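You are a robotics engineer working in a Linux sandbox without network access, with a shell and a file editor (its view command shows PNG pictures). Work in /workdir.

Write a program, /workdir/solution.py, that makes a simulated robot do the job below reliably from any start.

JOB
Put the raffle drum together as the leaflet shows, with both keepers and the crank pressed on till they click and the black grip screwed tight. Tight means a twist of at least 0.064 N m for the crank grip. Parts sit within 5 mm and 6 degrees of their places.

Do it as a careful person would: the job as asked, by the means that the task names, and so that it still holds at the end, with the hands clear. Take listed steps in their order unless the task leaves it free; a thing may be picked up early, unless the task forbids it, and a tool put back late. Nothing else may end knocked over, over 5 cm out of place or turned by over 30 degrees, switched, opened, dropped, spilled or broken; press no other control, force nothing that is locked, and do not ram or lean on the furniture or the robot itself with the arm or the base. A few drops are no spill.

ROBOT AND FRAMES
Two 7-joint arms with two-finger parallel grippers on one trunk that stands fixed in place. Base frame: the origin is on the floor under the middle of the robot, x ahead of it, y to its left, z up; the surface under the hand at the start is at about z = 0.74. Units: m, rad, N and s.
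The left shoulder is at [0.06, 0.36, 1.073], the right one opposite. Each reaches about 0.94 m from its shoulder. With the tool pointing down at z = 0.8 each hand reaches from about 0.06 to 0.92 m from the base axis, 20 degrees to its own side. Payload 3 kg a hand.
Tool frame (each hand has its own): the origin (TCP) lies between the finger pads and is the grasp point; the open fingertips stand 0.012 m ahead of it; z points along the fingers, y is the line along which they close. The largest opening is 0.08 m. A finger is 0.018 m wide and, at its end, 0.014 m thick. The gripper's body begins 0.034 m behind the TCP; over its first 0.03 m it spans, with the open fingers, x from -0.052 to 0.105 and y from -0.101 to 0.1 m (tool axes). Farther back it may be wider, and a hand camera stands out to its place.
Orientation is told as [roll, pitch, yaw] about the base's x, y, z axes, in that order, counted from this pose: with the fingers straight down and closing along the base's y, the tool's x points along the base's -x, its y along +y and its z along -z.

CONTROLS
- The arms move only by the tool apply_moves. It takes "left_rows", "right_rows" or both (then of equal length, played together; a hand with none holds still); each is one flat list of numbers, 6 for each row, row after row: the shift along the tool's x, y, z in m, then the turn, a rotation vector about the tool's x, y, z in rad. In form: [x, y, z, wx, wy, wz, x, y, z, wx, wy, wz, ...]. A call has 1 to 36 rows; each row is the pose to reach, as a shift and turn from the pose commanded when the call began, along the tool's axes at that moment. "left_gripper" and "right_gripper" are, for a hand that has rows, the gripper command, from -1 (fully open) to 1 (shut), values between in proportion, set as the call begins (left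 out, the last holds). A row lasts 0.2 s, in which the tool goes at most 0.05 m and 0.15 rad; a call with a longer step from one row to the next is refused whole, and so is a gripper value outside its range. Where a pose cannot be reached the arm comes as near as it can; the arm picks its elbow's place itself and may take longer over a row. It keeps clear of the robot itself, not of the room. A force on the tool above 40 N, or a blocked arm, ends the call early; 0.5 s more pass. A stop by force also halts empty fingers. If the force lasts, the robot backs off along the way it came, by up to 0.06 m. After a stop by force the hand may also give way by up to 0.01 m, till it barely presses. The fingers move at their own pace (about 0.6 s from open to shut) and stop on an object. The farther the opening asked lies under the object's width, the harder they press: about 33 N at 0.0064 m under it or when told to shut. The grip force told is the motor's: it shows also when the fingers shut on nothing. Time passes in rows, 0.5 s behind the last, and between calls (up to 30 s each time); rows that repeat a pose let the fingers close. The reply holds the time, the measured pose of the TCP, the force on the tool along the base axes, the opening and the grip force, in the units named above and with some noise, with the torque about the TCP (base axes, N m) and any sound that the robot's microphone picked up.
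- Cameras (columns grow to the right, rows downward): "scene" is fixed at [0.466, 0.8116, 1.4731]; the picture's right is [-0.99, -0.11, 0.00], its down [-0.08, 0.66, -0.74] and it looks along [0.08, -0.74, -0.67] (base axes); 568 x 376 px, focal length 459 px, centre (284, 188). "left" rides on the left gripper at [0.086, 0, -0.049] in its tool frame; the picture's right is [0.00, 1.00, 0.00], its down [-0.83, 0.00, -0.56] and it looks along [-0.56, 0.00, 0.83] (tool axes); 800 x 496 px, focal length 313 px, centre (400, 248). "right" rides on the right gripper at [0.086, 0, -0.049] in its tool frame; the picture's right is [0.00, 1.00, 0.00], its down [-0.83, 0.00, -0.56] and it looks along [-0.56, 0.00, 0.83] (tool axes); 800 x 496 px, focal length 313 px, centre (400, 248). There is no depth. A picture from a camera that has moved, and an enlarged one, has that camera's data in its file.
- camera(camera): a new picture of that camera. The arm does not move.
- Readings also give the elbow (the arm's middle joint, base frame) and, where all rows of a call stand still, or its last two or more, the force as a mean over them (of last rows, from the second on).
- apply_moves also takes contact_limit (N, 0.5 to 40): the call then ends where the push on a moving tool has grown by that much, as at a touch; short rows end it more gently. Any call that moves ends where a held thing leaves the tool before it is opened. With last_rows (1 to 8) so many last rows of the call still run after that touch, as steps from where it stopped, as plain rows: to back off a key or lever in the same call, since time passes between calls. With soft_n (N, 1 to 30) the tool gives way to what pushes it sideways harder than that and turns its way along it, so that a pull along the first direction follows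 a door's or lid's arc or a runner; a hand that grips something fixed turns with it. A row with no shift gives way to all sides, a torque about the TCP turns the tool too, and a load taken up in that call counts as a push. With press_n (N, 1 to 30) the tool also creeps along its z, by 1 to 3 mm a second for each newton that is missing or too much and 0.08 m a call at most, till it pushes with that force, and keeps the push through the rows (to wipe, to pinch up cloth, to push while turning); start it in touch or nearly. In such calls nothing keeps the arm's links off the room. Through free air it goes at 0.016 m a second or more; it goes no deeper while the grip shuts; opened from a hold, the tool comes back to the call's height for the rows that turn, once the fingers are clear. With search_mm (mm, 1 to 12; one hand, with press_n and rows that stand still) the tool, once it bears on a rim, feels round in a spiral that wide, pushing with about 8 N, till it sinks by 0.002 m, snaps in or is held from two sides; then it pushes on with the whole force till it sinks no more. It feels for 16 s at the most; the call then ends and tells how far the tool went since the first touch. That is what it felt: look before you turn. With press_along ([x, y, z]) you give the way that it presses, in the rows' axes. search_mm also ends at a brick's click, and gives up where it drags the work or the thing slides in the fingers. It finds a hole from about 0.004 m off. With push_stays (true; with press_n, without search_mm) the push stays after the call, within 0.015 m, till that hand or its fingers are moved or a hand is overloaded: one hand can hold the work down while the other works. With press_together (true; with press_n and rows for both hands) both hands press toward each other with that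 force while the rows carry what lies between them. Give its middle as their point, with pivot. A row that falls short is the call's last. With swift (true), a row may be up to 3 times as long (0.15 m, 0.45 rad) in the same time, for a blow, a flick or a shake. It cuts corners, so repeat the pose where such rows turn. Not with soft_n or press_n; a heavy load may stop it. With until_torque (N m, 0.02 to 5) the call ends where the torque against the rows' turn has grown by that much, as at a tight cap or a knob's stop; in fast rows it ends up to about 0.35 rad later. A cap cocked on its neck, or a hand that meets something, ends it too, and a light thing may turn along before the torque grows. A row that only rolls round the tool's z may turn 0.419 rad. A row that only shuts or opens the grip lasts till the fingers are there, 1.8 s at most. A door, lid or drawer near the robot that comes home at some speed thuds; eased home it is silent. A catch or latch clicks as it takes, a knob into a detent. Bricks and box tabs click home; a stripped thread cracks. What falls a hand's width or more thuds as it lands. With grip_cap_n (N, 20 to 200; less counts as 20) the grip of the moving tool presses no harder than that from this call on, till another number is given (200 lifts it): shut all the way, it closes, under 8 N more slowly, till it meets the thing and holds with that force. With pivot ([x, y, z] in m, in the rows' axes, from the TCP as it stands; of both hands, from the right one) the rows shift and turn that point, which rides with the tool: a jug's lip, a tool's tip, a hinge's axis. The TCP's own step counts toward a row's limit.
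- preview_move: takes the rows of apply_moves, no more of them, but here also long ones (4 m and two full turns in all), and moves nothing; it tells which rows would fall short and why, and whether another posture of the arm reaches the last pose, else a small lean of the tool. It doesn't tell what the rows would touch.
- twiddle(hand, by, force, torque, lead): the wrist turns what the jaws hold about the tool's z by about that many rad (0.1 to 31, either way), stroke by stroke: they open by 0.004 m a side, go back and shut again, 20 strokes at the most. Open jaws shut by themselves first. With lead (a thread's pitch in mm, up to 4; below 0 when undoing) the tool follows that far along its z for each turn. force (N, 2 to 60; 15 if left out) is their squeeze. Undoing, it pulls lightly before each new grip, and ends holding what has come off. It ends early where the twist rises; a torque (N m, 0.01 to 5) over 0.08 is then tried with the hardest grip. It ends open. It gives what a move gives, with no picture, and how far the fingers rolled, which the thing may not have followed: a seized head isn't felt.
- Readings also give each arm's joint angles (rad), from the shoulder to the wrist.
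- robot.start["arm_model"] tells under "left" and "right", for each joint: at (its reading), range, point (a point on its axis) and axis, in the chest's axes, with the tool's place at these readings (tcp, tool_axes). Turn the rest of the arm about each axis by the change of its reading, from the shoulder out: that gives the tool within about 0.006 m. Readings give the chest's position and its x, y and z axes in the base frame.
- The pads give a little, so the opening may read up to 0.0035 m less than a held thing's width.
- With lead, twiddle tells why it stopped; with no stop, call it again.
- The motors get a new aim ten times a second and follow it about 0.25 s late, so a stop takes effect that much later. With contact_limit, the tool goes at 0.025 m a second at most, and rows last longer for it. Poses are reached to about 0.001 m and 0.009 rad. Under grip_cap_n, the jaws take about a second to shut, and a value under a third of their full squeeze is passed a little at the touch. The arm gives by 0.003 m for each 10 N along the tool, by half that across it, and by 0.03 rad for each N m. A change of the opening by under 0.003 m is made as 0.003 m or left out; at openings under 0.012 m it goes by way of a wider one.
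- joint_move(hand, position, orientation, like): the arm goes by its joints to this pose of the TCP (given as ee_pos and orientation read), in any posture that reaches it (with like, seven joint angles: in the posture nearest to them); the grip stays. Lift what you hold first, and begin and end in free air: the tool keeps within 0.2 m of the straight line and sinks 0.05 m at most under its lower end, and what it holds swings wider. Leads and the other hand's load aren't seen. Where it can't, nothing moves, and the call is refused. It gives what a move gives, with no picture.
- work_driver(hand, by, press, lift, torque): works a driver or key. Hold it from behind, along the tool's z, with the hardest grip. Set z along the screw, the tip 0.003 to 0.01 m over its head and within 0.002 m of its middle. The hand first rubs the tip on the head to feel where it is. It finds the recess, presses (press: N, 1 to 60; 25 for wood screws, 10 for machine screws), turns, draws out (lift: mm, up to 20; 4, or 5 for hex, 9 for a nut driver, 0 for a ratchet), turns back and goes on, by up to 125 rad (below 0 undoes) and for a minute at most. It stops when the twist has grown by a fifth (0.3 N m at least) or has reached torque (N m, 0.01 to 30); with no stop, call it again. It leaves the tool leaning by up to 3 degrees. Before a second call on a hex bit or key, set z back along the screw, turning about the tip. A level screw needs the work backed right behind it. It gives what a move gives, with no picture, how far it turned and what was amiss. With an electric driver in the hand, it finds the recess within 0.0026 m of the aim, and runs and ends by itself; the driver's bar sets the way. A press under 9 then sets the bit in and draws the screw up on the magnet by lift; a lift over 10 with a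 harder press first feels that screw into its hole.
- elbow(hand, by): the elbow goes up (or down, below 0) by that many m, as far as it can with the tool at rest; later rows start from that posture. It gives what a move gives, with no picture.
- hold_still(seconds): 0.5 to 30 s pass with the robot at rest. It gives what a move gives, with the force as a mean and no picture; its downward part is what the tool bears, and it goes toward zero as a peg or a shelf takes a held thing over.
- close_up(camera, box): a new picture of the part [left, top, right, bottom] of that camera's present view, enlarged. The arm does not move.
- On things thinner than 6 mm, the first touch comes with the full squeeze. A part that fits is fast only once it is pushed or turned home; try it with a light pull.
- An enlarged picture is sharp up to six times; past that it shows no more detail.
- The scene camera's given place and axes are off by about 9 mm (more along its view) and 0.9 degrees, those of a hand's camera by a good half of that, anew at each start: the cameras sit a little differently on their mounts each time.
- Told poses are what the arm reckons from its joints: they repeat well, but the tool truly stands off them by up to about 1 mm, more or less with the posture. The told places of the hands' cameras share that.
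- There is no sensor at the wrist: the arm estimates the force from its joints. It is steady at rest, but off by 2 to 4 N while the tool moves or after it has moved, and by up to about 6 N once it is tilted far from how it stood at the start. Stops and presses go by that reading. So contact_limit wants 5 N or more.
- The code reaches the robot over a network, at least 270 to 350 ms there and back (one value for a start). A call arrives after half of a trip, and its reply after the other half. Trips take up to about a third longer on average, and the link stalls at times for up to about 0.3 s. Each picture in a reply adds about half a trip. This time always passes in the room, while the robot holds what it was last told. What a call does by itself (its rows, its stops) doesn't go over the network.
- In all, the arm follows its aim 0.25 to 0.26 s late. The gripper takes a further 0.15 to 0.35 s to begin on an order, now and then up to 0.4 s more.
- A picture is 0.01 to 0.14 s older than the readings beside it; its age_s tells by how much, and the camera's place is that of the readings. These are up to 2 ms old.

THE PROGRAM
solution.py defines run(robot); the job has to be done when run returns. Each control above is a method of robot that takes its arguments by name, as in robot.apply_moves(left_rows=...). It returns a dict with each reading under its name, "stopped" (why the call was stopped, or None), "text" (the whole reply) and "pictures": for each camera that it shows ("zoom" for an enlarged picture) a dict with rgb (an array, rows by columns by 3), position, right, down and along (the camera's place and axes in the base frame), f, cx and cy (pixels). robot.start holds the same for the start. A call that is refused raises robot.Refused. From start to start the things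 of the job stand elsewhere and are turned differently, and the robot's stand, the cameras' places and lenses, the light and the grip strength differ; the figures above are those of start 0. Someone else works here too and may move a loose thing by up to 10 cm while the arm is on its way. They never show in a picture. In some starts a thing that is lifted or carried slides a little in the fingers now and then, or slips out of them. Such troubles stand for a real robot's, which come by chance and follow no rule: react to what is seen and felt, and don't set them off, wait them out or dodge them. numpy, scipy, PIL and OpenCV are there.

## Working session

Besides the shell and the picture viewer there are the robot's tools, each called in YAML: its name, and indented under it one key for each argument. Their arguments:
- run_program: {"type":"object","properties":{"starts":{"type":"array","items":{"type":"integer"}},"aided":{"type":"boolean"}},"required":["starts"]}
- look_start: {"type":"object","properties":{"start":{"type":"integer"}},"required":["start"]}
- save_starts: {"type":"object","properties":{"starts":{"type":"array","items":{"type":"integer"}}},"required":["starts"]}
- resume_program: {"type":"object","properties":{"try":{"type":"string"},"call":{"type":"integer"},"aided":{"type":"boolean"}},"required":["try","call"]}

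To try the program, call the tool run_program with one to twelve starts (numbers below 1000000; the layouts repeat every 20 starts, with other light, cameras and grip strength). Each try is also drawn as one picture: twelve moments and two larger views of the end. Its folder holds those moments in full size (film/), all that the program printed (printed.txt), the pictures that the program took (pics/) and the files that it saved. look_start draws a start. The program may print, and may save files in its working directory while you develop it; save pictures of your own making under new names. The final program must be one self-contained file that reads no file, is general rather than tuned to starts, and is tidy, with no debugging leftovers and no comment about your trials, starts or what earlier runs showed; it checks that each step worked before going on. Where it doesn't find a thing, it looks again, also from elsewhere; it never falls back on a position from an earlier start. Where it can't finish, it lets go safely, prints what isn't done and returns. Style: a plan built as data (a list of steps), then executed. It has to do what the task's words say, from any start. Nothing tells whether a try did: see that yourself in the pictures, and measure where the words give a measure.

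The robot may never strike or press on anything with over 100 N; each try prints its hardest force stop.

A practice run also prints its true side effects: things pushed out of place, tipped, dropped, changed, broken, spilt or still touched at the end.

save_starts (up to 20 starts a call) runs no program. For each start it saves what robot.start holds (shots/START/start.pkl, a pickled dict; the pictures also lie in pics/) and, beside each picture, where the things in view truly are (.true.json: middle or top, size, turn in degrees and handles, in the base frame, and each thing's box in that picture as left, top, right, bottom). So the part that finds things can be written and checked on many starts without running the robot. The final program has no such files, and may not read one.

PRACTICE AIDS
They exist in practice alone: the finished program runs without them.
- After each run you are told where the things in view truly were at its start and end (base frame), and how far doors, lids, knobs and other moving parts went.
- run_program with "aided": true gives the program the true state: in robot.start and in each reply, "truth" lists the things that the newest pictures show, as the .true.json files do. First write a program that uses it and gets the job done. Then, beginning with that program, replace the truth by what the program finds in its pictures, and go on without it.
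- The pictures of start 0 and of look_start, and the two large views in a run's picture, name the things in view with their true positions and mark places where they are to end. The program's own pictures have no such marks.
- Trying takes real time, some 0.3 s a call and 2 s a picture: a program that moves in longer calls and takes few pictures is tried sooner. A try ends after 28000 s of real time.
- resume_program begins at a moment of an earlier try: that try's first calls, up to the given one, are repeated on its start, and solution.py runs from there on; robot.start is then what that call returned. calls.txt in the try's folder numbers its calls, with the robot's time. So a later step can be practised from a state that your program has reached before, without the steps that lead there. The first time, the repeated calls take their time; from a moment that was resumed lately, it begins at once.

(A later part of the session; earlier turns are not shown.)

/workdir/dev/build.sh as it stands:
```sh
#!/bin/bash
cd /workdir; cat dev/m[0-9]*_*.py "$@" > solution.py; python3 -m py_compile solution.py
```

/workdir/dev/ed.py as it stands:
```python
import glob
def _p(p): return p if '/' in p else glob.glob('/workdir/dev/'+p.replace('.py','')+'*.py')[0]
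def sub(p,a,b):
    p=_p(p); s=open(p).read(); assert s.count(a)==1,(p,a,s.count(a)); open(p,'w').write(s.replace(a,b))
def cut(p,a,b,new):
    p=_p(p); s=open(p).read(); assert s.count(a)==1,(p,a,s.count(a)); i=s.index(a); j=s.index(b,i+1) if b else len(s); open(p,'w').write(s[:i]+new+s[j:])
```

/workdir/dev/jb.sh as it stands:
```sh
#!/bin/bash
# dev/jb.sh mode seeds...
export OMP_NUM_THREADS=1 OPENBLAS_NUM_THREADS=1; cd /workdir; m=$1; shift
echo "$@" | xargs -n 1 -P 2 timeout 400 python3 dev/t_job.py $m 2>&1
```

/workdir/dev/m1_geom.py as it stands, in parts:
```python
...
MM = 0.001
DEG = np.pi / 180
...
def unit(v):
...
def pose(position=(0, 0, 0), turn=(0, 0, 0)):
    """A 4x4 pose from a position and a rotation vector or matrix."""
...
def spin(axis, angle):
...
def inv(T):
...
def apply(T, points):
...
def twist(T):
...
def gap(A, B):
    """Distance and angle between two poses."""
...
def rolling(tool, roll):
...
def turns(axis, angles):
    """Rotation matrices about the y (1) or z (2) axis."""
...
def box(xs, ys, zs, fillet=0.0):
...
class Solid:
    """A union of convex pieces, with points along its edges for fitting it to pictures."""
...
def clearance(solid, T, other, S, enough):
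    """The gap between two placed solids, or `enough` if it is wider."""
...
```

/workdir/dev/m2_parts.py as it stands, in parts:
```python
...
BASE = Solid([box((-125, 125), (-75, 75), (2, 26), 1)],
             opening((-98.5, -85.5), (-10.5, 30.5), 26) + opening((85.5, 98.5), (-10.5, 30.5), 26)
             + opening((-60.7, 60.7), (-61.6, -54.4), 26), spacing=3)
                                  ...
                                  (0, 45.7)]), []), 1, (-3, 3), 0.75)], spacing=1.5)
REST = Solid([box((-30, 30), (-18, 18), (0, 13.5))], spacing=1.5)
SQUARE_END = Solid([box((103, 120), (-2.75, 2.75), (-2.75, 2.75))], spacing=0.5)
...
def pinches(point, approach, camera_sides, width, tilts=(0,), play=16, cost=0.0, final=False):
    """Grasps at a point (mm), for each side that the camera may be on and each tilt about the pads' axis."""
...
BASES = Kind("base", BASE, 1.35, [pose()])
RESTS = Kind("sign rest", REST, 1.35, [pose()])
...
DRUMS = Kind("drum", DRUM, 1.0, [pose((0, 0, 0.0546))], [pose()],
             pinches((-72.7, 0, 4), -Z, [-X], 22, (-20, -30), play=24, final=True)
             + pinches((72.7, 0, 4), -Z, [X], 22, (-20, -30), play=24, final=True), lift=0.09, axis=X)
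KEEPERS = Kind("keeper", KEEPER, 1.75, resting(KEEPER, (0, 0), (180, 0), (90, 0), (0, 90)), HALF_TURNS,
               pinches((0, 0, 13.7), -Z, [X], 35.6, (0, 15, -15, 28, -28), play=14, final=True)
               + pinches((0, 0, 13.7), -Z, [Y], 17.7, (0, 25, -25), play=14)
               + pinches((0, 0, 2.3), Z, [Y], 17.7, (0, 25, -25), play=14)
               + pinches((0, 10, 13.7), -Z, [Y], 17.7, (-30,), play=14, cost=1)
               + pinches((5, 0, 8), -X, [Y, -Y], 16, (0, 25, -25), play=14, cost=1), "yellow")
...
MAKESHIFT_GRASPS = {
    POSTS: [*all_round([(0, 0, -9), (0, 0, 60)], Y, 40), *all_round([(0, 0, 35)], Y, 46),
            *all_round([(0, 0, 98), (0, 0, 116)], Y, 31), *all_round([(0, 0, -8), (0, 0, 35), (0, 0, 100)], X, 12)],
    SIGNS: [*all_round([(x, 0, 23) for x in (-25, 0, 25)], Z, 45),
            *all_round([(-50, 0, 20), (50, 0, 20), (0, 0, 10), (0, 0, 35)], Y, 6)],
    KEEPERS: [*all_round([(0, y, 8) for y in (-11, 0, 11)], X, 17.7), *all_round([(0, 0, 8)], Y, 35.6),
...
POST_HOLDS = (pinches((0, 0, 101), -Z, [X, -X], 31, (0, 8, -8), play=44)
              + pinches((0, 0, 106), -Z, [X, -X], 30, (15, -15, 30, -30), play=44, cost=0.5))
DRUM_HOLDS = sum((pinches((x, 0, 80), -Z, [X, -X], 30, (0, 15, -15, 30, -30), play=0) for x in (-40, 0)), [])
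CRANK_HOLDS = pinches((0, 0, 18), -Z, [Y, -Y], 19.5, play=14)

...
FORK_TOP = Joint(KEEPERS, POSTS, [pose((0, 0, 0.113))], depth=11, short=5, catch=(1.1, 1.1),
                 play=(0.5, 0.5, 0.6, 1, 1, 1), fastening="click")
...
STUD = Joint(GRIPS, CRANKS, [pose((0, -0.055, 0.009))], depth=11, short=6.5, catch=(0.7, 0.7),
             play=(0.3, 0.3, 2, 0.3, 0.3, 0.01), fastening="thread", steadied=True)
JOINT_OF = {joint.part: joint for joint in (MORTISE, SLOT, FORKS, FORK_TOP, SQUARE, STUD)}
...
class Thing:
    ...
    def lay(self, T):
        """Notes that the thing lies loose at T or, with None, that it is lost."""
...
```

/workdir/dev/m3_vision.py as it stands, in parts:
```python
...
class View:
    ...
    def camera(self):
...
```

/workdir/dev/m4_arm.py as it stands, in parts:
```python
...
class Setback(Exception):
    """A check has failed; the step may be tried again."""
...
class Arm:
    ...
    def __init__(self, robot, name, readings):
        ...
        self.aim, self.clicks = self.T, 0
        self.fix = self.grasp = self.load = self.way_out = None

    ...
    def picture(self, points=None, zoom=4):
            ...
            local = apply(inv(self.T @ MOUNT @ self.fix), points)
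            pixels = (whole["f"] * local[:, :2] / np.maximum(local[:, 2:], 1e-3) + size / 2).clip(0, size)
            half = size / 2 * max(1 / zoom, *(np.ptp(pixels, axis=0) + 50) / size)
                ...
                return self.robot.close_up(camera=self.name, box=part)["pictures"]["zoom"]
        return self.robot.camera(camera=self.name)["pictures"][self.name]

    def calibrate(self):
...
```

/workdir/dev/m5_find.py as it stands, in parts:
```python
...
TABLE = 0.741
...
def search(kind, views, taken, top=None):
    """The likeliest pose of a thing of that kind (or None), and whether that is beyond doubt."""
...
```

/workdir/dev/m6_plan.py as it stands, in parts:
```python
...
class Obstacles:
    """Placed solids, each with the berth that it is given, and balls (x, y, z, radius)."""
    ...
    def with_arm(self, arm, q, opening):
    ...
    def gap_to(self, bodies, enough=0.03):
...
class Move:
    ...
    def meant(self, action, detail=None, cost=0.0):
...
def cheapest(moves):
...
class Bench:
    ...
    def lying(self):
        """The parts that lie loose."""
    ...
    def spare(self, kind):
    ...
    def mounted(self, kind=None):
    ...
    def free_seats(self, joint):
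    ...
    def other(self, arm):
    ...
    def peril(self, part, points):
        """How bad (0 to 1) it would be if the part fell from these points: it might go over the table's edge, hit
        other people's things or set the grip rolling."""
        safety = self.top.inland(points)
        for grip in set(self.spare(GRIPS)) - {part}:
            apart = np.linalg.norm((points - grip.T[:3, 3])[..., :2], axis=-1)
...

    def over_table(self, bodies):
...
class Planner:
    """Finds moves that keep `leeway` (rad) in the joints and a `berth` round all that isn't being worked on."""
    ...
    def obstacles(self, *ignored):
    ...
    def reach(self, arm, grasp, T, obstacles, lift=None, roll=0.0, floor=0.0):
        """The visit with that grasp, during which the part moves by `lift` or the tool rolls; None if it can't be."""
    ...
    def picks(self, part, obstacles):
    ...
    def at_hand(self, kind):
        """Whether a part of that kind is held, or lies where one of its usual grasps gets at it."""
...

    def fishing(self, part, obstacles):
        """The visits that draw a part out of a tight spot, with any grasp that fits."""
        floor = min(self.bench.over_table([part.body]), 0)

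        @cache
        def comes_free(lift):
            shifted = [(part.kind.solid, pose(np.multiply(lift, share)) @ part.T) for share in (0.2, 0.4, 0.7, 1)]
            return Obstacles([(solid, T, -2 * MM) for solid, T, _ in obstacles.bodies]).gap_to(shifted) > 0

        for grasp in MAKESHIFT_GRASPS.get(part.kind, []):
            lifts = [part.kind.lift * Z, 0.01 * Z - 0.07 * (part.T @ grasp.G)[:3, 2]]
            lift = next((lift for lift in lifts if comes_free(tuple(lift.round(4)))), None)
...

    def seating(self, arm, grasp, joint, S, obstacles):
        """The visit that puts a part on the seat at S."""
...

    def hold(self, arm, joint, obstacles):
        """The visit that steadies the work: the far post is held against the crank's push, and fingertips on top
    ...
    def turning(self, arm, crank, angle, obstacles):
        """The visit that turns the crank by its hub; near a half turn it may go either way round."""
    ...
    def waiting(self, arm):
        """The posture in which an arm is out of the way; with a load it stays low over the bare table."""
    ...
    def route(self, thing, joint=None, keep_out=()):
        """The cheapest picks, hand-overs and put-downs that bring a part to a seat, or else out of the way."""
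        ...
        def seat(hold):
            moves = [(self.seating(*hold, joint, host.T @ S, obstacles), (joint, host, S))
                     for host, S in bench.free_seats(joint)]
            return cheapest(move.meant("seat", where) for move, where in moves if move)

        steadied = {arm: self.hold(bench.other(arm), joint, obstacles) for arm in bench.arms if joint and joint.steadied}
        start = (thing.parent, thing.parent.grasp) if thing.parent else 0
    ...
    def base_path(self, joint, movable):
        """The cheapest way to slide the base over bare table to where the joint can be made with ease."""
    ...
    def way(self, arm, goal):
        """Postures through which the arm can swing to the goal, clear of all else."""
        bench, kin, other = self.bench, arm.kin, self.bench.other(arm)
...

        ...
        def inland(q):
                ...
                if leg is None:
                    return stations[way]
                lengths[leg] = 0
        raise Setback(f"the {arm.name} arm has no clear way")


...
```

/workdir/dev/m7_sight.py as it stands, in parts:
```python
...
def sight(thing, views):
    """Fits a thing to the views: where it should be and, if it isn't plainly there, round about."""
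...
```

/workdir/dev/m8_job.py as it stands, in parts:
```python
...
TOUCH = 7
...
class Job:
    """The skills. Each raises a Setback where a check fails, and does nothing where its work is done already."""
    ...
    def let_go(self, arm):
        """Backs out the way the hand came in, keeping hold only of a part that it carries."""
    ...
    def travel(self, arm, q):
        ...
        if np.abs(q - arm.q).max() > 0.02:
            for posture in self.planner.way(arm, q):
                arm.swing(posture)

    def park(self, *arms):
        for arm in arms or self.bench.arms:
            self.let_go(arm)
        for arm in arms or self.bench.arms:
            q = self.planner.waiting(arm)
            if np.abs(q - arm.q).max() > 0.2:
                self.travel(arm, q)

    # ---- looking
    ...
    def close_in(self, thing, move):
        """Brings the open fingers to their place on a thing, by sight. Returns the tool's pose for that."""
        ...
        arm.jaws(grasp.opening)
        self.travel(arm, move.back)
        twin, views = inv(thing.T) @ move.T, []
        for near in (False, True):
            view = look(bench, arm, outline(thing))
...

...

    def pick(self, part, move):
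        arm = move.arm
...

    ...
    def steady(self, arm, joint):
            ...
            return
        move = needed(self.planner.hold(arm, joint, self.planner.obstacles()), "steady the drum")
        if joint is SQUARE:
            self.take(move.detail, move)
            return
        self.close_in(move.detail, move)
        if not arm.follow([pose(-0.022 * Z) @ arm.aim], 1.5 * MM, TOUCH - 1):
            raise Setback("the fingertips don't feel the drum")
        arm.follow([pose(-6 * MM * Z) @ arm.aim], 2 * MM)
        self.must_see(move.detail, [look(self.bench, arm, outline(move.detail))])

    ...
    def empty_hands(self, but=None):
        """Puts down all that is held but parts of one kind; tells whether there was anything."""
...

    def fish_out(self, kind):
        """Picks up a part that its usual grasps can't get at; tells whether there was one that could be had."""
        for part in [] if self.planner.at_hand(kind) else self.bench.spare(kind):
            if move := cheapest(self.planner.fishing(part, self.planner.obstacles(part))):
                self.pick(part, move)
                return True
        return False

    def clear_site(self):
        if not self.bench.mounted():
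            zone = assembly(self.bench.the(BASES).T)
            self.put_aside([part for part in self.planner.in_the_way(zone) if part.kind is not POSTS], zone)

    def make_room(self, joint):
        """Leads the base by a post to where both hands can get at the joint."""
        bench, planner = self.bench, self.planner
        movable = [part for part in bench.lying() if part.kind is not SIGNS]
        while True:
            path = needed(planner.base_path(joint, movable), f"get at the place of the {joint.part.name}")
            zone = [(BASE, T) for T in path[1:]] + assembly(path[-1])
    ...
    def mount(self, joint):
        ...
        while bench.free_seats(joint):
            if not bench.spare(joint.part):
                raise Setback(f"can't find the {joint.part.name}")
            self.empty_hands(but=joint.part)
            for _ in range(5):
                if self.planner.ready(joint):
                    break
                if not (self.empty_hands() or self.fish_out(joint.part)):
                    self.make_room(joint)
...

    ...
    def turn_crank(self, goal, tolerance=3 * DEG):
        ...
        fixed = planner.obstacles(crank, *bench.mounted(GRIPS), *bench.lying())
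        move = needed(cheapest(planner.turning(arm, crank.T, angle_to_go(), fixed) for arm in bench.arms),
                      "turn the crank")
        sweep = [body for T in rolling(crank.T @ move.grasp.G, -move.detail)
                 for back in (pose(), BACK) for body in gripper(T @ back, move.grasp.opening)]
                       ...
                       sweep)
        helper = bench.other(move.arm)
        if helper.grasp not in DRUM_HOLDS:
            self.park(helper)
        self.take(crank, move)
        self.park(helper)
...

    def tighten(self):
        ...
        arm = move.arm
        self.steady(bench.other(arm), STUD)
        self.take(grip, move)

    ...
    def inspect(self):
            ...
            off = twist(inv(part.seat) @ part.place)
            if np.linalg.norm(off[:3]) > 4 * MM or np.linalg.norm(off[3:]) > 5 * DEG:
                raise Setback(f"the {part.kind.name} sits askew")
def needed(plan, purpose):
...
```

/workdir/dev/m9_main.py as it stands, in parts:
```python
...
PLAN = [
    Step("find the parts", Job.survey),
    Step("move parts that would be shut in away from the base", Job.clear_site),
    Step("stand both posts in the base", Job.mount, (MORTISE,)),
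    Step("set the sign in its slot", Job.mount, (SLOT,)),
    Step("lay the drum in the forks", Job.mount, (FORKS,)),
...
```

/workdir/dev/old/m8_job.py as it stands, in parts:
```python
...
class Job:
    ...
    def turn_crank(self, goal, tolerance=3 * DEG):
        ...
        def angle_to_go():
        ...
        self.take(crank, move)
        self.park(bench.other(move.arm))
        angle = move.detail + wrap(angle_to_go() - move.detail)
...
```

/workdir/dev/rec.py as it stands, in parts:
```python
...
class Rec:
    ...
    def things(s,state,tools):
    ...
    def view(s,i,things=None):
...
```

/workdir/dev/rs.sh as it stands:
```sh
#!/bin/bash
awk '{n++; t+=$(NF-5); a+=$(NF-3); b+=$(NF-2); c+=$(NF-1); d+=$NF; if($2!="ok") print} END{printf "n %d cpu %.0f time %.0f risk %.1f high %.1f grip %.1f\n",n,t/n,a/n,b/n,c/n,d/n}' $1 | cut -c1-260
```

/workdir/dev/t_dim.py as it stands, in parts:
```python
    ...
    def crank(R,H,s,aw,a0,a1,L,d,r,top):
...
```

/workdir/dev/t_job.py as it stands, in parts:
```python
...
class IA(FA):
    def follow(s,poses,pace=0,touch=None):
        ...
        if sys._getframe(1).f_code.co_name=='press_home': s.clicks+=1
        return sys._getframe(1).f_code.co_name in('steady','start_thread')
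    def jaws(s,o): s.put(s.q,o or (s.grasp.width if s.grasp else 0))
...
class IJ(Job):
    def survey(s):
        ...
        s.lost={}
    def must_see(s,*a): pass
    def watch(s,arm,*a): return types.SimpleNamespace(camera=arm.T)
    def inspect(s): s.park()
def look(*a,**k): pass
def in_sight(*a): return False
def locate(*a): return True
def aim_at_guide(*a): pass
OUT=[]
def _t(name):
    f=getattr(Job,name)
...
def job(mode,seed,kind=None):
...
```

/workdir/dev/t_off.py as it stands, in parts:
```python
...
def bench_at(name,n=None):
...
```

View /workdir/pics/a.png

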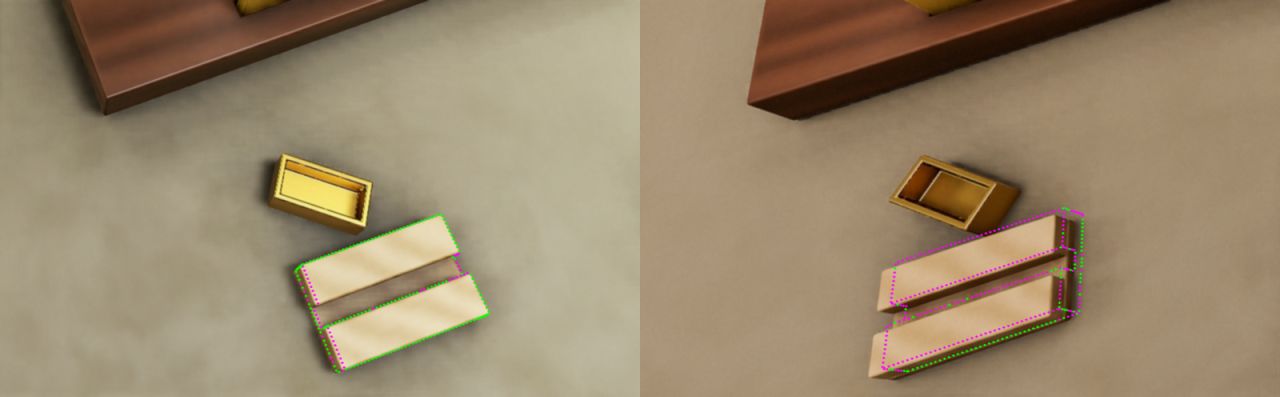

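```bash
cd /workdir && export OMP_NUM_THREADS=1 OPENBLAS_NUM_THREADS=1 && cat > /tmp/e.py <<'E'
exec(open('dev/ed.py').read())
sub('m2','REST = Solid([box((-30, 30), (-18, 18), (0, 13.5))], spacing=1.5)','''REST = Solid([box((-30, 30), ys, (0, z)) for ys, z in (((-18, -3.7), 13), ((-3.7, 3.7), 4.5), ((3.7, 18), 13))],
             spacing=1.5)''')
sub('m6','''        floor = min(self.bench.over_table([part.body]), 0)

        @cache
        def comes_free(lift):
            shifted = [(part.kind.solid, pose(np.multiply(lift, share)) @ part.T) for share in (0.2, 0.4, 0.7, 1)]
            return Obstacles([(solid, T, -2 * MM) for solid, T, _ in obstacles.bodies]).gap_to(shifted) > 0
''','''        floor = min(self.bench.over_table([part.body]), 0)
        brushed = Obstacles([(solid, T, clearance(*part.body, solid, T, 0) - 2 * MM)
                             for solid, T, _ in obstacles.bodies])

        @cache
        def comes_free(lift):
            shifted = [(part.kind.solid, pose(np.multiply(lift, share)) @ part.T) for share in (0.2, 0.4, 0.7, 1)]
            return brushed.gap_to(shifted) > 0
''')
sub('m6','''        """Postures through which the arm can swing to the goal, clear of all else."""''','''        """Postures through which the arm can swing to the goal, clear of all else; None if there are none."""''')
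sub('m6','return stations[way]','return list(stations[way])')
sub('m6','''        raise Setback(f"the {arm.name} arm has no clear way")
''','')
sub('m8','''            for posture in self.planner.way(arm, q):''','''            for posture in needed(self.planner.way(arm, q), f"move the {arm.name} arm"):''')
sub('m8','''        for arm in arms or self.bench.arms:
            self.let_go(arm)
        for arm in arms or self.bench.arms:
            q = self.planner.waiting(arm)
            if np.abs(q - arm.q).max() > 0.2:
                self.travel(arm, q)
''','''        """Takes the arms (by default both) out of the way; one that the other hems in goes last."""
        goals = []
        for arm in arms or self.bench.arms:
            self.let_go(arm)
            q = self.planner.waiting(arm)
            if np.abs(q - arm.q).max() > 0.2:
                goals.append((arm, q))
        if len(goals) > 1 and not self.planner.way(*goals[0]):
            goals.reverse()
        for arm, q in goals:
            self.travel(arm, q)
''')
sub('m8','''        move = needed(cheapest(planner.turning(arm, crank.T, angle_to_go(), fixed) for arm in bench.arms),
                      "turn the crank")
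''','''        moves = list(filter(None, (planner.turning(arm, crank.T, angle_to_go(), fixed) for arm in bench.arms)))
        move = min(needed(moves, "turn the crank"), key=lambda move: (move.arm.grasp in DRUM_HOLDS, move.cost))
''')
sub('m8','''        if helper.grasp not in DRUM_HOLDS:
            self.park(helper)
''','''        if move.arm.grasp in DRUM_HOLDS:
            self.park()
''')
sub('m8','''        helper = bench.other(move.arm)
''','')
sub('m8','self.park(helper)','self.park(bench.other(move.arm))')
sub('m8','> 4 * MM or np.linalg.norm(off[3:]) > 5 * DEG','> 5 * MM or np.linalg.norm(off[3:]) > 6 * DEG')
E
python /tmp/e.py; cat > /tmp/t.py <<'E'
exec(open('/workdir/dev/t_off.py').read())
b,P,R=bench_at('033_start209',46); r=b.the(RESTS); T0=r.T
V=[R.view(i,b.things) for i in (46,48,50,52)]
f=sight(r,V); print(f.score,twist(inv(T0)@f.T))
b,P,R=bench_at('033_start209',None); k=b.spare(KEEPERS)[0]
for T in (b.the(RESTS).T,f.T):
    b.the(RESTS).T=T
    print('hand',P.at_hand(KEEPERS),'fish',len([m for m in P.fishing(k,P.obstacles(k)) if m]))
import re
for d in sorted(glob.glob('/workdir/runs/033*'))[:8]:
    l=[l for l in open(d+'/log.txt') if 'sight sign rest' in l][0]; ids=eval(re.search(r'\[[0-9, ]*\]',l).group())
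    b,P,R=bench_at(d.split('/')[-1],ids[0]); r=b.the(RESTS); f=sight(r,[R.view(i,b.things) for i in ids]); print(l.split('] ')[1][:4],'%.2f'%f.score,twist(inv(r.T)@f.T)[[0,1,5]])
E
python /tmp/t.py
```

```text
0.43755102040816324 [ 0.003 -0.001 -0.    -0.     0.    -0.037]
hand False fish 0
hand False fish 0
0.94 0.93 [-0.     0.001  0.002]
0.98 0.96 [-0.    -0.    -0.013]
0.88 0.88 [-0.002 -0.    -0.017]
0.94 0.94 [-0.    -0.    -0.007]
0.92 0.92 [-0.     0.    -0.005]
0.87 0.87 [ 0.     0.    -0.009]
0.96 0.94 [0.    0.001 0.01 ]
0.93 0.92 [-0.    -0.     0.005]
```

```bash
cd /workdir && export OMP_NUM_THREADS=1 OPENBLAS_NUM_THREADS=1 && ROUTE=1 python dev/t_lost.py '033_start209' 2>&1 | cut -c1-200; dev/jb.sh drop $(seq 300 329) > /tmp/j3.txt; dev/rs.sh /tmp/j3.txt
```

```text
033_start209 drum [0.532 0.338 0.795] 1.27/0.49 ([0.533, 0.336, 0.795], [-0.0, -0.0, 1.0]) WAS ([0.533, 0.336, 0.795], [-0.0, -0.0, 1.0]) 19s
True [('pick', 'left', np.float64(0.7)), ('seat', 'left', np.float64(1.3))] False
033_start209 keeper [0.367 0.111 0.741] 2.22/0.96 ([0.367, 0.111, 0.758], [-0.0, -0.0, -1.0]) WAS ([0.367, 0.111, 0.758], [-0.0, -0.0, -1.0]) 24s
True [] False
304 FAIL P| P| S| D| K| K| make make *crank[114, -10, 35]* make !no get at the place of the crank! make !no get at the place of the crank! make !no get at the place of the crank! 24s R 53.9 7.1 0.0 0.0
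305 FAIL P| P| *sign[-18, -17, 29]* make !no get at the place of the sign! make !no get at the place of the sign! make !no get at the place of the sign! 24s R 28.9 3.1 0.0 0.0
307 FAIL P| P| make S| D| K| K| make C| *grip[55, 44, 46]* make !no get at the place of the grip! make !no get at the place of the grip! make !no get at the place of the grip! 39s R 61.7 10.8 0.0 0.0
315 FAIL P| P| S| D| K| *keeper[-8, -26, 44]* make !no get at the place of the keeper! make !no get at the place of the keeper! make !no get at the place of the keeper! 19s R 52.6 8.2 1.6 0.0
320 FAIL P| P| *sign[-24, -31, 29]* make !no get at the place of the sign! make !no get at the place of the sign! make !no get at the place of the sign! 14s R 21.5 3.5 0.0 0.0
319 FAIL P| P| S| D| K| K| C| *grip[119, 30, 38]* make !no get at the place of the grip! make !no get at the place of the grip! make !no get at the place of the grip! 29s R 45.5 6.1 0.1 0.0
323 rough P| P| S| D| K| K| *crank[152, 43, 9]* hand:c(4) C| !no move the right arm! G| 30s R 79.4 12.8 0.0 1.6
n 30 cpu 29 time 73 risk 11.2 high 0.2 grip 2.3
```

```bash
cd /workdir && export OMP_NUM_THREADS=1 OPENBLAS_NUM_THREADS=1 && cat > /tmp/e.py <<'E'
exec(open('dev/ed.py').read())
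sub('m6','''        other people's things or set the grip rolling."""
        safety = self.top.inland(points)
''','''        other people's things, get stuck on the base or set the grip rolling."""
        beside_base = np.abs(apply(inv(self.the(BASES).T), points)) - BASE.half_size
        safety = np.minimum(self.top.inland(points), beside_base[..., :2].max(-1).clip(min=0) + 0.045)
''')
E
python /tmp/e.py; cat > /tmp/t.py <<'E'
exec(open('/workdir/dev/t_off.py').read())
b,P,R=bench_at('033_start209',None); k=b.spare(KEEPERS)[0]; r=b.the(RESTS)
r.T=r.T@pose((0.003,-0.017,-0.002),(0,0,0.117))
print(clearance(*k.body,*r.body,0.1))
print([(KEEPERS.grasps.index(m.grasp),m.arm.name,round(m.cost,1)) for m in P.picks(k,P.obstacles(k)) if m],len([m for m in P.fishing(k,P.obstacles(k)) if m]))
print('route',[(m.action,m.arm.name,round(m.cost,1)) for m in P.route(k,FORK_TOP) or []])
r.T=r.T@pose((0,-0.05,0))
print([(KEEPERS.grasps.index(m.grasp),m.arm.name,round(m.cost,1)) for m in P.picks(k,P.obstacles(k)) if m],len([m for m in P.fishing(k,P.obstacles(k)) if m]))
print('route',[(m.action,m.arm.name,round(m.cost,1)) for m in P.route(k,FORK_TOP) or []])
E
python /tmp/t.py
```

```text
0.00106607384211721
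[] 0
route []
[] 20
route []
```

```bash
cd /workdir && export OMP_NUM_THREADS=1 OPENBLAS_NUM_THREADS=1 && cat > /tmp/t.py <<'E'
exec(open('/workdir/dev/t_off.py').read())
b,P,R=bench_at('033_start209',None); k=b.spare(KEEPERS)[0]; r=b.the(RESTS)
r.T=r.T@pose((0.003,-0.017,-0.002),(0,0,0.117))
ap=P.obstacles(k,b.the(BASES),*b.mounted())
print(len(list(filter(None,P.picks(k,ap)))),len(list(filter(None,P.fishing(k,ap)))))
p=P.base_path(FORK_TOP,[t for t in b.lying() if t is not k]); print(p and (len(p),twist(inv(p[0])@p[-1])))
ob=P.obstacles(k); t0=time.time()
for sk in (spin(X,.26),spin(X,-.26),spin(Z,.3),spin(Z,-.3),pose(3*MM*Y),pose(-3*MM*Y)):
    print(sum(bool(P.reach(a,g,k.T@g.G@sk@inv(g.G),ob,0.05*Z)) for a in b.arms for g in MAKESHIFT_GRASPS[KEEPERS]),time.time()-t0)
E
python /tmp/t.py
```

```text
0 2
(5, array([ 0.011,  0.03 ,  0.   ,  0.   ,  0.   , -0.698]))
0 1.3122811317443848
0 2.6106767654418945
0 3.8985633850097656
0 5.149687767028809
0 6.380008220672607
0 7.646272897720337
```

```bash
cd /workdir && export OMP_NUM_THREADS=1 OPENBLAS_NUM_THREADS=1 && cat > /tmp/e.py <<'E'
exec(open('dev/ed.py').read())
sub('m2','''CRANK_HOLDS =''','''FINGERTIPS = pinches((0, 0, 14), -Z, turns(2, np.arange(0, 360, 30) * DEG) @ X, 0, (0, 25, -25, -45), play=0)
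CRANK_HOLDS =''')
cut('m6','    def fishing(self','    def seating(self','''    def comes_free(self, part, shift, obstacles):
        """Whether a lying part can be shifted so without more than brushing other things."""
        brushed = Obstacles([(solid, T, clearance(*part.body, solid, T, 0) - 2 * MM)
                             for solid, T, _ in obstacles.bodies])
        return brushed.gap_to([(part.kind.solid, pose(shift * share) @ part.T) for share in np.linspace(0, 1, 7)]) > 0

    def fishing(self, part, obstacles):
        """The visits that draw a part out of a tight spot, with any grasp that fits."""
        floor = min(self.bench.over_table([part.body]), 0)
        rises = self.comes_free(part, part.kind.lift * Z, obstacles)
        for grasp in MAKESHIFT_GRASPS.get(part.kind, []):
            lift = part.kind.lift * Z if rises else 0.01 * Z - 0.07 * (part.T @ grasp.G)[:3, 2]
            if rises or self.comes_free(part, lift, obstacles):
                yield from (self.reach(arm, grasp, part.T, obstacles, lift, floor=floor) for arm in self.bench.arms)

    def sliding(self, part, obstacles):
        """The visit that slides a part lying flat, with the fingertips on top of it, to where it can be picked up."""
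        heights = apply(part.T, part.kind.solid.corners)[:, 2]
        crown = np.append(apply(part.T, part.kind.solid.centre)[:2], heights.max())
        for distance in (0.03, 0.06, 0.1) if np.ptp(heights) < 0.03 else ():
            shifts = distance * turns(2, np.arange(0, 360, 30) * DEG) @ X
            for shift in shifts[np.argsort(self.bench.peril(part, crown + shifts))]:
                if (self.bench.top.inland(crown + shift) > 0.05 and self.comes_free(part, shift, obstacles)
                        and any(self.picks(replace(part, place=pose(0.85 * shift) @ part.T), obstacles))):
                    if move := cheapest(self.reach(arm, grasp, pose(crown), obstacles, shift)
                                        for arm in self.bench.arms for grasp in FINGERTIPS):
                        return move

''')
sub('m8','''        self.close_in(move.detail, move)
        if not arm.follow([pose(-0.022 * Z) @ arm.aim], 1.5 * MM, TOUCH - 1):
            raise Setback("the fingertips don't feel the drum")
        arm.follow([pose(-6 * MM * Z) @ arm.aim], 2 * MM)
        self.must_see''','''        self.bear_on(move.detail, move, 6 * MM)
        self.must_see''')
sub('m8','''    def pick(self, part, move):''','''    def bear_on(self, thing, move, give):
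        """Lowers the fingertips onto a thing, and on till the arm gives by so much."""
        arm = move.arm
        self.close_in(thing, move)
        if not arm.follow([pose(-0.022 * Z) @ arm.aim], 1.5 * MM, TOUCH - 1):
            raise Setback(f"the fingertips don't feel the {thing.kind.name}")
        arm.follow([pose(-give * Z) @ arm.aim], 2 * MM)

    def pick(self, part, move):''')
cut('m8','    def fish_out(self','    def clear_site(self','''    def fish_out(self, kind):
        """Picks up or slides clear a part that its usual grasps can't get at; tells whether it did so."""
        bench, planner = self.bench, self.planner
        for part in [] if planner.at_hand(kind) else bench.spare(kind):
            if move := cheapest(planner.fishing(part, planner.obstacles(part))):
                self.pick(part, move)
                return True
            if bench.mishaps[part] < 3 and (move := planner.sliding(part, planner.obstacles(part))):
                bench.mishaps[part] += 1
                self.park(bench.other(move.arm))
                self.bear_on(part, move, 3 * MM)
                move.arm.follow([pose(move.lift) @ move.arm.aim], 4 * MM, 15)
                self.let_go(move.arm)
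                part.lay(None)
                self.survey()
                return True
        return False

''')
sub('m8','''            if not bench.spare(joint.part):
                raise Setback(f"can't find the {joint.part.name}")
            self.empty_hands(but=joint.part)
            for _ in range(5):
''','''            self.empty_hands(but=joint.part)
            for _ in range(6):
                if not bench.spare(joint.part):
                    raise Setback(f"can't find the {joint.part.name}")
''')
p='dev/t_job.py'; s=open(p).read()
s=s.replace("in('steady','start_thread')","in('bear_on','start_thread')")
s=s.replace("    def must_see(s,*a): pass","""    def must_see(s,*a): pass
    def bear_on(s,t,m,g):
        Job.bear_on(s,t,m,g)
        if t.kind is not DRUMS:
            T=pose(m.lift)@t.T; base=s.bench.the(BASES); OUT.append('slide%.0f'%(100*np.linalg.norm(m.lift)))
            if BASE.distance(apply(inv(base.T)@T,[t.kind.solid.centre])*(1,1,0)+(0,0,.01))[0]>0 and apply(T,t.kind.solid.corners)[:,2].min()>TABLE+0.02:
                T=pose(-0.0262*Z)@T
                while clearance(t.kind.solid,T,*base.body,0.01)<0: T=pose(unit(m.lift)*0.003)@T
            s.lost[t]=T""")
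open(p,'w').write(s)
E
python /tmp/e.py; dev/jb.sh drop 304 305 307 315 319 320 323 | cut -c1-200; cat > /tmp/t.py <<'E'
exec(open('/workdir/dev/t_off.py').read())
b,P,R=bench_at('033_start209',None); k=b.spare(KEEPERS)[0]; r=b.the(RESTS)
r.T=r.T@pose((0.003,-0.017,-0.002),(0,0,0.117))
t0=time.time(); m=P.sliding(k,P.obstacles(k)); print(m and (m.lift,m.cost,m.arm.name),time.time()-t0)
E
python /tmp/t.py
```

```text
304 FAIL P| P| S| D| K| K| make make *crank[114, -10, 35]* make !no get at the place of the crank! make !no get at the place of the crank! make !no get at the place of the crank! 28s R 55.5 16.1 2.3 0
305 ok P| P| *sign[-18, -17, 29]* slide3 S| D| K| K| make put:c C| hand:g(3) G| 44s R 95.7 23.3 5.3 3.7
315 FAIL P| P| S| D| K| *keeper[-8, -26, 44]* make !no get at the place of the keeper! make !no get at the place of the keeper! make !no get at the place of the keeper! 24s R 61.9 18.7 4.2 0.0
307 FAIL P| P| make S| D| K| K| make C| *grip[55, 44, 46]* make !no get at the place of the grip! make !no get at the place of the grip! make !no get at the place of the grip! 42s R 64.0 18.3 4.4 0.0
320 ok P| P| *sign[-24, -31, 29]* slide6 S| D| K| K| C| G| 29s R 85.2 22.5 4.4 2.9
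319 ok P| P| S| D| K| K| C| *grip[119, 30, 38]* slide6 put:g G| 33s R 69.4 17.7 4.2 2.1
323 rough P| P| S| D| K| K| *crank[152, 43, 9]* hand:c(5) C| !no move the right arm! G| 32s R 82.8 21.1 3.3 2.3
(array([ 0.05 , -0.087,  0.   ]), np.float64(0.9028102870719455), 'right') 0.6570219993591309
```

```bash
cd /workdir && export OMP_NUM_THREADS=1 OPENBLAS_NUM_THREADS=1 && ls dev/z_*; awk '$2>574 && $2<584' runs/033_start209/calls.txt; cat > /tmp/t.py <<'E'
exec(open('/workdir/dev/t_job.py').read())
_w=Planner.way
def w(s,arm,goal):
    r=_w(s,arm,goal)
    if not r:
        print([f.name+':%d'%f.lineno for f in traceback.extract_stack()[2:]]); o=s.bench.other(arm)
        print(arm.name,arm.T[:3,3],arm.T[:3,2],arm.q,goal,o.T[:3,3],o.grasp in DRUM_HOLDS,o.q)
    return r
Planner.way=w
job('drop',323)
E
python /tmp/t.py
```

```text
dev/z_dev.py
301 574.8 s apply_moves
302 576.0 s apply_moves
303 578.1 s apply_moves
304 578.5 s close_up
305 583.0 s joint_move
['mount:390', 'turn_crank:418', 'take:164', 'close_in:143', 'travel:47', 'w:6']
right [0.584 0.143 0.937] [-0.042 -0.132 -0.99 ] [ 0.644  0.793  0.204  1.217 -0.216  1.276 -0.388] [0.057 0.465 0.027 2.508 1.953 1.496 0.152] [ 0.5   -0.123  0.9  ] False [ 0.953  1.083  0.223  0.956 -0.909  1.974 -0.707]
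['survey:35', 'park:58', 'w:6']
left [ 0.5   -0.123  0.9  ] [ 0.268  0.841 -0.469] [ 0.953  1.083  0.223  0.956 -0.909  1.974 -0.707] [-0.241 -0.736 -0.162  2.601 -0.114  1.271 -0.328] [0.584 0.143 0.937] False [ 0.644  0.793  0.204  1.217 -0.216  1.276 -0.388]
323 rough P| P| S| D| K| K| *crank[152, 43, 9]* hand:c(5) C| !no move the right arm! G| 32s R 82.8 21.1 3.3 2.3
```

```bash
cd /workdir && export OMP_NUM_THREADS=1 OPENBLAS_NUM_THREADS=1 && cat > /tmp/e.py <<'E'
exec(open('dev/ed.py').read())
sub('m2','''FINGERTIPS =''','''STEADYING = POST_HOLDS + DRUM_HOLDS
FINGERTIPS =''')
sub('m8','(move.arm.grasp in DRUM_HOLDS, move.cost)','(move.arm.grasp in STEADYING, move.cost)')
sub('m8','if move.arm.grasp in DRUM_HOLDS:','if move.arm.grasp in STEADYING:')
sub('m8','''        move = needed(self.planner.hold(arm, joint, self.planner.obstacles()), "steady the drum")
''','''        worker = self.bench.other(arm)
        obstacles = self.planner.obstacles().with_arm(worker, worker.q, worker.width)
        move = needed(self.planner.hold(arm, joint, obstacles), "steady the drum")
''')
sub('m6','''            moves = [(self.seating(*hold, joint, host.T @ S, obstacles), (joint, host, S))
                     for host, S in bench.free_seats(joint)]
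            return cheapest(move.meant("seat", where) for move, where in moves if move)
''','''            moves = [(self.seating(*hold, joint, host.T @ S, obstacles), (joint, host, S))
                     for host, S in bench.free_seats(joint)]
            arms_cross = joint.steadied and hold[0].side * bench.the(BASES).T[1, 0] < -0.3
            return cheapest(move.meant("seat", where, 6 * arms_cross) for move, where in moves if move)
''')
E
python /tmp/e.py; dev/jb.sh plain $(seq 0 19) > /tmp/j2.txt; dev/rs.sh /tmp/j2.txt
cat > dev/z_res.py <<'E'

# dev: resume with the believed state of an earlier run
_i0 = Job.__init__
def _ri(self, robot):
    _i0(self, robot); b = self.bench
    for t, (p, par, j, seat) in zip(b.things, pickle.loads(STATE)):
        t.place = p; t.parent = None if par is None else b.things[par]
        if j: t.joint = JOINT_OF[t.kind]; t.seat = min(t.joint.seats, key=lambda S: gap(S, seat)[0])
Job.__init__ = _ri
E
python - <<'E'
import pickle
r=pickle.load(open('/workdir/runs/033_start209/rec.pkl','rb'))
open('/tmp/z_state.py','w').write('STATE=%r\ndel PLAN[6:]\n'%pickle.dumps(r[3]))
E
dev/build.sh dev/z_dev.py dev/z_res.py /tmp/z_state.py
```

```text
15 FAIL P| P| S| D| K| K| make put:c C| G| !no steady the drum! !no move the right arm! !no move the right arm! 59s R 105.2 29.5 7.1 4.4
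n 20 cpu 31 time 83 risk 22.5 high 4.6 grip 4.7
```

```bash
cd /workdir && export OMP_NUM_THREADS=1 OPENBLAS_NUM_THREADS=1 && cat > /tmp/e.py <<'E'
exec(open('dev/ed.py').read())
sub('m8','''        worker = self.bench.other(arm)
        obstacles = self.planner.obstacles().with_arm(worker, worker.q, worker.width)
        move = needed(self.planner.hold(arm, joint, obstacles), "steady the drum")
''','''        worker, obstacles = self.bench.other(arm), self.planner.obstacles()
        move = needed(self.planner.hold(arm, joint, obstacles.with_arm(worker, worker.q, worker.width))
                      or self.planner.hold(arm, joint, obstacles), "steady the drum")
''')
sub('m8','''        self.steady(bench.other(arm), STUD)
''','''        self.travel(arm, move.back)
        self.steady(bench.other(arm), STUD)
''')
E
python /tmp/e.py; dev/jb.sh plain 15 7; dev/build.sh dev/z_dev.py dev/z_res.py /tmp/z_state.py
```

```text
7 ok P| P| make S| D| K| K| make C| put:g G| 39s R 83.6 24.3 6.0 6.0
15 rough P| P| S| D| K| K| make put:c C| G| !no move the right arm! 44s R 105.2 29.5 7.1 4.4
```

resume_program:
  try: "033_start209"
  call: 305

```text
start 209: the program ran to its end; ended at 615 s after 20 calls; force stops 0; side effects: none; picture: runs/034_start209/film.png
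truly, at the start (base frame, m): raffle base middle [0.511, 0.103, 0.753], turned -70.0 degrees; forked post middle [0.56, -0.097, 0.746], turned -11.0 degrees; forked post middle [0.459, -0.2, 0.746], turned -2.0 degrees; ticket drum middle [0.536, 0.34, 0.795], turned 179.0 degrees; raffle sign middle [0.355, 0.107, 0.768], turned -87.0 degrees; brass keeper middle [0.398, 0.385, 0.748], turned -2.0 degrees; brass keeper middle [0.368, 0.249, 0.748], turned 166.0 degrees; drum crank middle [0.337, -0.044, 0.75], turned -179.0 degrees; crank grip middle [0.309, -0.144, 0.752], turned 116.0 degrees; leaflet middle [0.779, 0.015, 0.873], turned -97.0 degrees; sign rest middle [0.355, 0.107, 0.747], turned -87.0 degrees; number card middle [0.438, 0.551, 0.754], turned -89.0 degrees; heading card middle [0.545, 0.585, 0.754], turned -89.0 degrees; card rest middle [0.479, 0.585, 0.746], turned -90.0 degrees
truly, at the end (base frame, m): raffle base middle [0.511, 0.103, 0.753], turned -70.0 degrees; forked post middle [0.552, 0.02, 0.818], turned 110.0 degrees; forked post middle [0.489, 0.193, 0.818], turned 110.0 degrees; ticket drum middle [0.524, 0.098, 0.866], turned -160.0 degrees; raffle sign middle [0.457, 0.083, 0.78], turned -70.0 degrees; brass keeper middle [0.552, 0.02, 0.887], turned -70.0 degrees; brass keeper middle [0.368, 0.112, 0.748], turned 163.0 degrees; drum crank middle [0.337, -0.044, 0.75], turned -179.0 degrees; crank grip middle [0.309, -0.144, 0.752], turned 116.0 degrees; number card middle [0.356, 0.551, 0.754], turned -92.0 degrees; number card middle [0.438, 0.551, 0.754], turned -89.0 degrees; number card middle [0.356, 0.619, 0.754], turned -90.0 degrees; number card middle [0.438, 0.619, 0.754], turned -88.0 degrees; card rest middle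 [0.479, 0.585, 0.746], turned -90.0 degrees; heading card middle [0.545, 0.585, 0.754], turned -89.0 degrees
~~~~~~~~~~~~~~~~~~~~~~~~^^^^^^^^^^^
KeyError: 'left'

Setback while trying to find the parts: 'left'.
.other(arm)
                       ~~~~~~~~~~~^^^^^^^^^^^^^^
  File "solution.py", line 2391, in _p
    def _p(self, *a, **k): _last[:] = [_pic(self, *a, **k)]; return _last[0]
                                       ~~~~^^^^^^^^^^^^^^^
  File "solution.py", line 854, in picture
    whole = self.robot.start["pictures"][self.name]
            ~~~~~~~~~~~~~~~~~~~~~~~~~~~~^^^^^^^^^^^
KeyError: 'left'

Setback while trying to find the parts: 'left'.
.other(arm)
                       ~~~~~~~~~~~^^^^^^^^^^^^^^
  File "solution.py", line 2391, in _p
    def _p(self, *a, **k): _last[:] = [_pic(self, *a, **k)]; return _last[0]
                                       ~~~~^^^^^^^^^^^^^^^
  File "solution.py", line 854, in picture
    whole = self.robot.start["pictures"][self.name]
            ~~~~~~~~~~~~~~~~~~~~~~~~~~~~^^^^^^^^^^^
KeyError: 'left'

Setback while trying to find the parts: 'left'.
.other(arm)
                       ~~~~~~~~~~~^^^^^^^^^^^^^^
  File "solution.py", line 2391, in _p
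    def _p(self, *a, **k): _last[:] = [_pic(self, *a, **k)]; return _last[0]
                                       ~~~~^^^^^^^^^^^^^^^
  File "solution.py", line 854, in picture
    whole = self.robot.start["pictures"][self.name]
            ~~~~~~~~~~~~~~~~~~~~~~~~~~~~^^^^^^^^^^^
KeyError: 'left'

Setback while trying to find the parts: 'left'.
.other(arm)
                       ~~~~~~~~~~~^^^^^^^^^^^^^^
  File "solution.py", line 2391, in _p
    def _p(self, *a, **k): _last[:] = [_pic(self, *a, **k)]; return _last[0]
                                       ~~~~^^^^^^^^^^^^^^^
  File "solution.py", line 854, in picture
    whole = self.robot.start["pictures"][self.name]
            ~~~~~~~~~~~~~~~~~~~~~~~~~~~~^^^^^^^^^^^
KeyError: 'left'

Setback while trying to find the parts: 'left'.
.other(arm)
                       ~~~~~~~~~~~^^^^^^^^^^^^^^
  File "solution.py", line 2391, in _p
    def _p(self, *a, **k): _last[:] = [_pic(self, *a, **k)]; return _last[0]
                                       ~~~~^^^^^^^^^^^^^^^
  File "solution.py", line 854, in picture
    whole = self.robot.start["pictures"][self.name]
            ~~~~~~~~~~~~~~~~~~~~~~~~~~~~^^^^^^^^^^^
KeyError: 'left'

Not done: find the parts; move parts that would be shut in away from the base; stand both posts in the base; set the sign in its slot; lay the drum in the forks; press both keepers on till they click.
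```

```bash
cd /workdir && cat > /tmp/e.py <<'E'
exec(open('dev/ed.py').read())
sub('m4','''            whole = self.robot.start["pictures"][self.name]
            size = np.array(whole["rgb"].shape[1::-1])
''','''            size = np.array(self.whole["rgb"].shape[1::-1])
''')
sub('m4','(whole["f"]','(self.whole["f"]')
sub('m4','''        return self.robot.camera(camera=self.name)["pictures"][self.name]
''','''        self.whole = self.robot.camera(camera=self.name)["pictures"][self.name]
        return self.whole
''')
sub('m4','self.fix = self.grasp = self.load','self.whole = self.fix = self.grasp = self.load')
E
python /tmp/e.py; echo "TRIES=3" >> /tmp/z_state.py; dev/build.sh dev/z_dev.py dev/z_res.py /tmp/z_state.py
```

```text
(no output)
```

resume_program:
  try: "033_start209"
  call: 305

```text
start 209: the program ran to its end; ended at 828 s after 126 calls; force stops 0; side effects: none; picture: runs/035_start209/film.png
truly, at the start (base frame, m): raffle base middle [0.511, 0.103, 0.753], turned -70.0 degrees; forked post middle [0.56, -0.097, 0.746], turned -11.0 degrees; forked post middle [0.459, -0.2, 0.746], turned -2.0 degrees; ticket drum middle [0.536, 0.34, 0.795], turned 179.0 degrees; raffle sign middle [0.355, 0.107, 0.768], turned -87.0 degrees; brass keeper middle [0.398, 0.385, 0.748], turned -2.0 degrees; brass keeper middle [0.368, 0.249, 0.748], turned 166.0 degrees; drum crank middle [0.337, -0.044, 0.75], turned -179.0 degrees; crank grip middle [0.309, -0.144, 0.752], turned 116.0 degrees; leaflet middle [0.779, 0.015, 0.873], turned -97.0 degrees; sign rest middle [0.355, 0.107, 0.747], turned -87.0 degrees; number card middle [0.438, 0.551, 0.754], turned -89.0 degrees; heading card middle [0.545, 0.585, 0.754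], turned -89.0 degrees; card rest middle [0.479, 0.585, 0.746], turned -90.0 degrees
truly, at the end (base frame, m): raffle base middle [0.511, 0.103, 0.753], turned -70.0 degrees; forked post middle [0.552, 0.02, 0.818], turned 110.0 degrees; forked post middle [0.49, 0.193, 0.819], turned 110.0 degrees; ticket drum middle [0.524, 0.098, 0.866], turned -160.0 degrees; raffle sign middle [0.457, 0.083, 0.78], turned -70.0 degrees; brass keeper middle [0.552, 0.02, 0.887], turned -70.0 degrees; brass keeper middle [0.49, 0.193, 0.887], turned 110.0 degrees; drum crank middle [0.337, -0.044, 0.75], turned -179.0 degrees; crank grip middle [0.309, -0.144, 0.752], turned 116.0 degrees; sign rest middle [0.334, 0.09, 0.747], turned -72.0 degrees; leaflet middle [0.779, 0.015, 0.873], turned -97.0 degrees; number card middle [0.438, 0.551, 0.754], turned -89.0 degrees; number card middle [0.356, 0.551, 0.754], turned -92.0 degrees; heading card middle [0.545, 0.585, 0.754], turned -89.0 degrees; card rest middle [0.479, 0.585, 0.746], turned -90.0 degrees
The raffle drum is put together.
```

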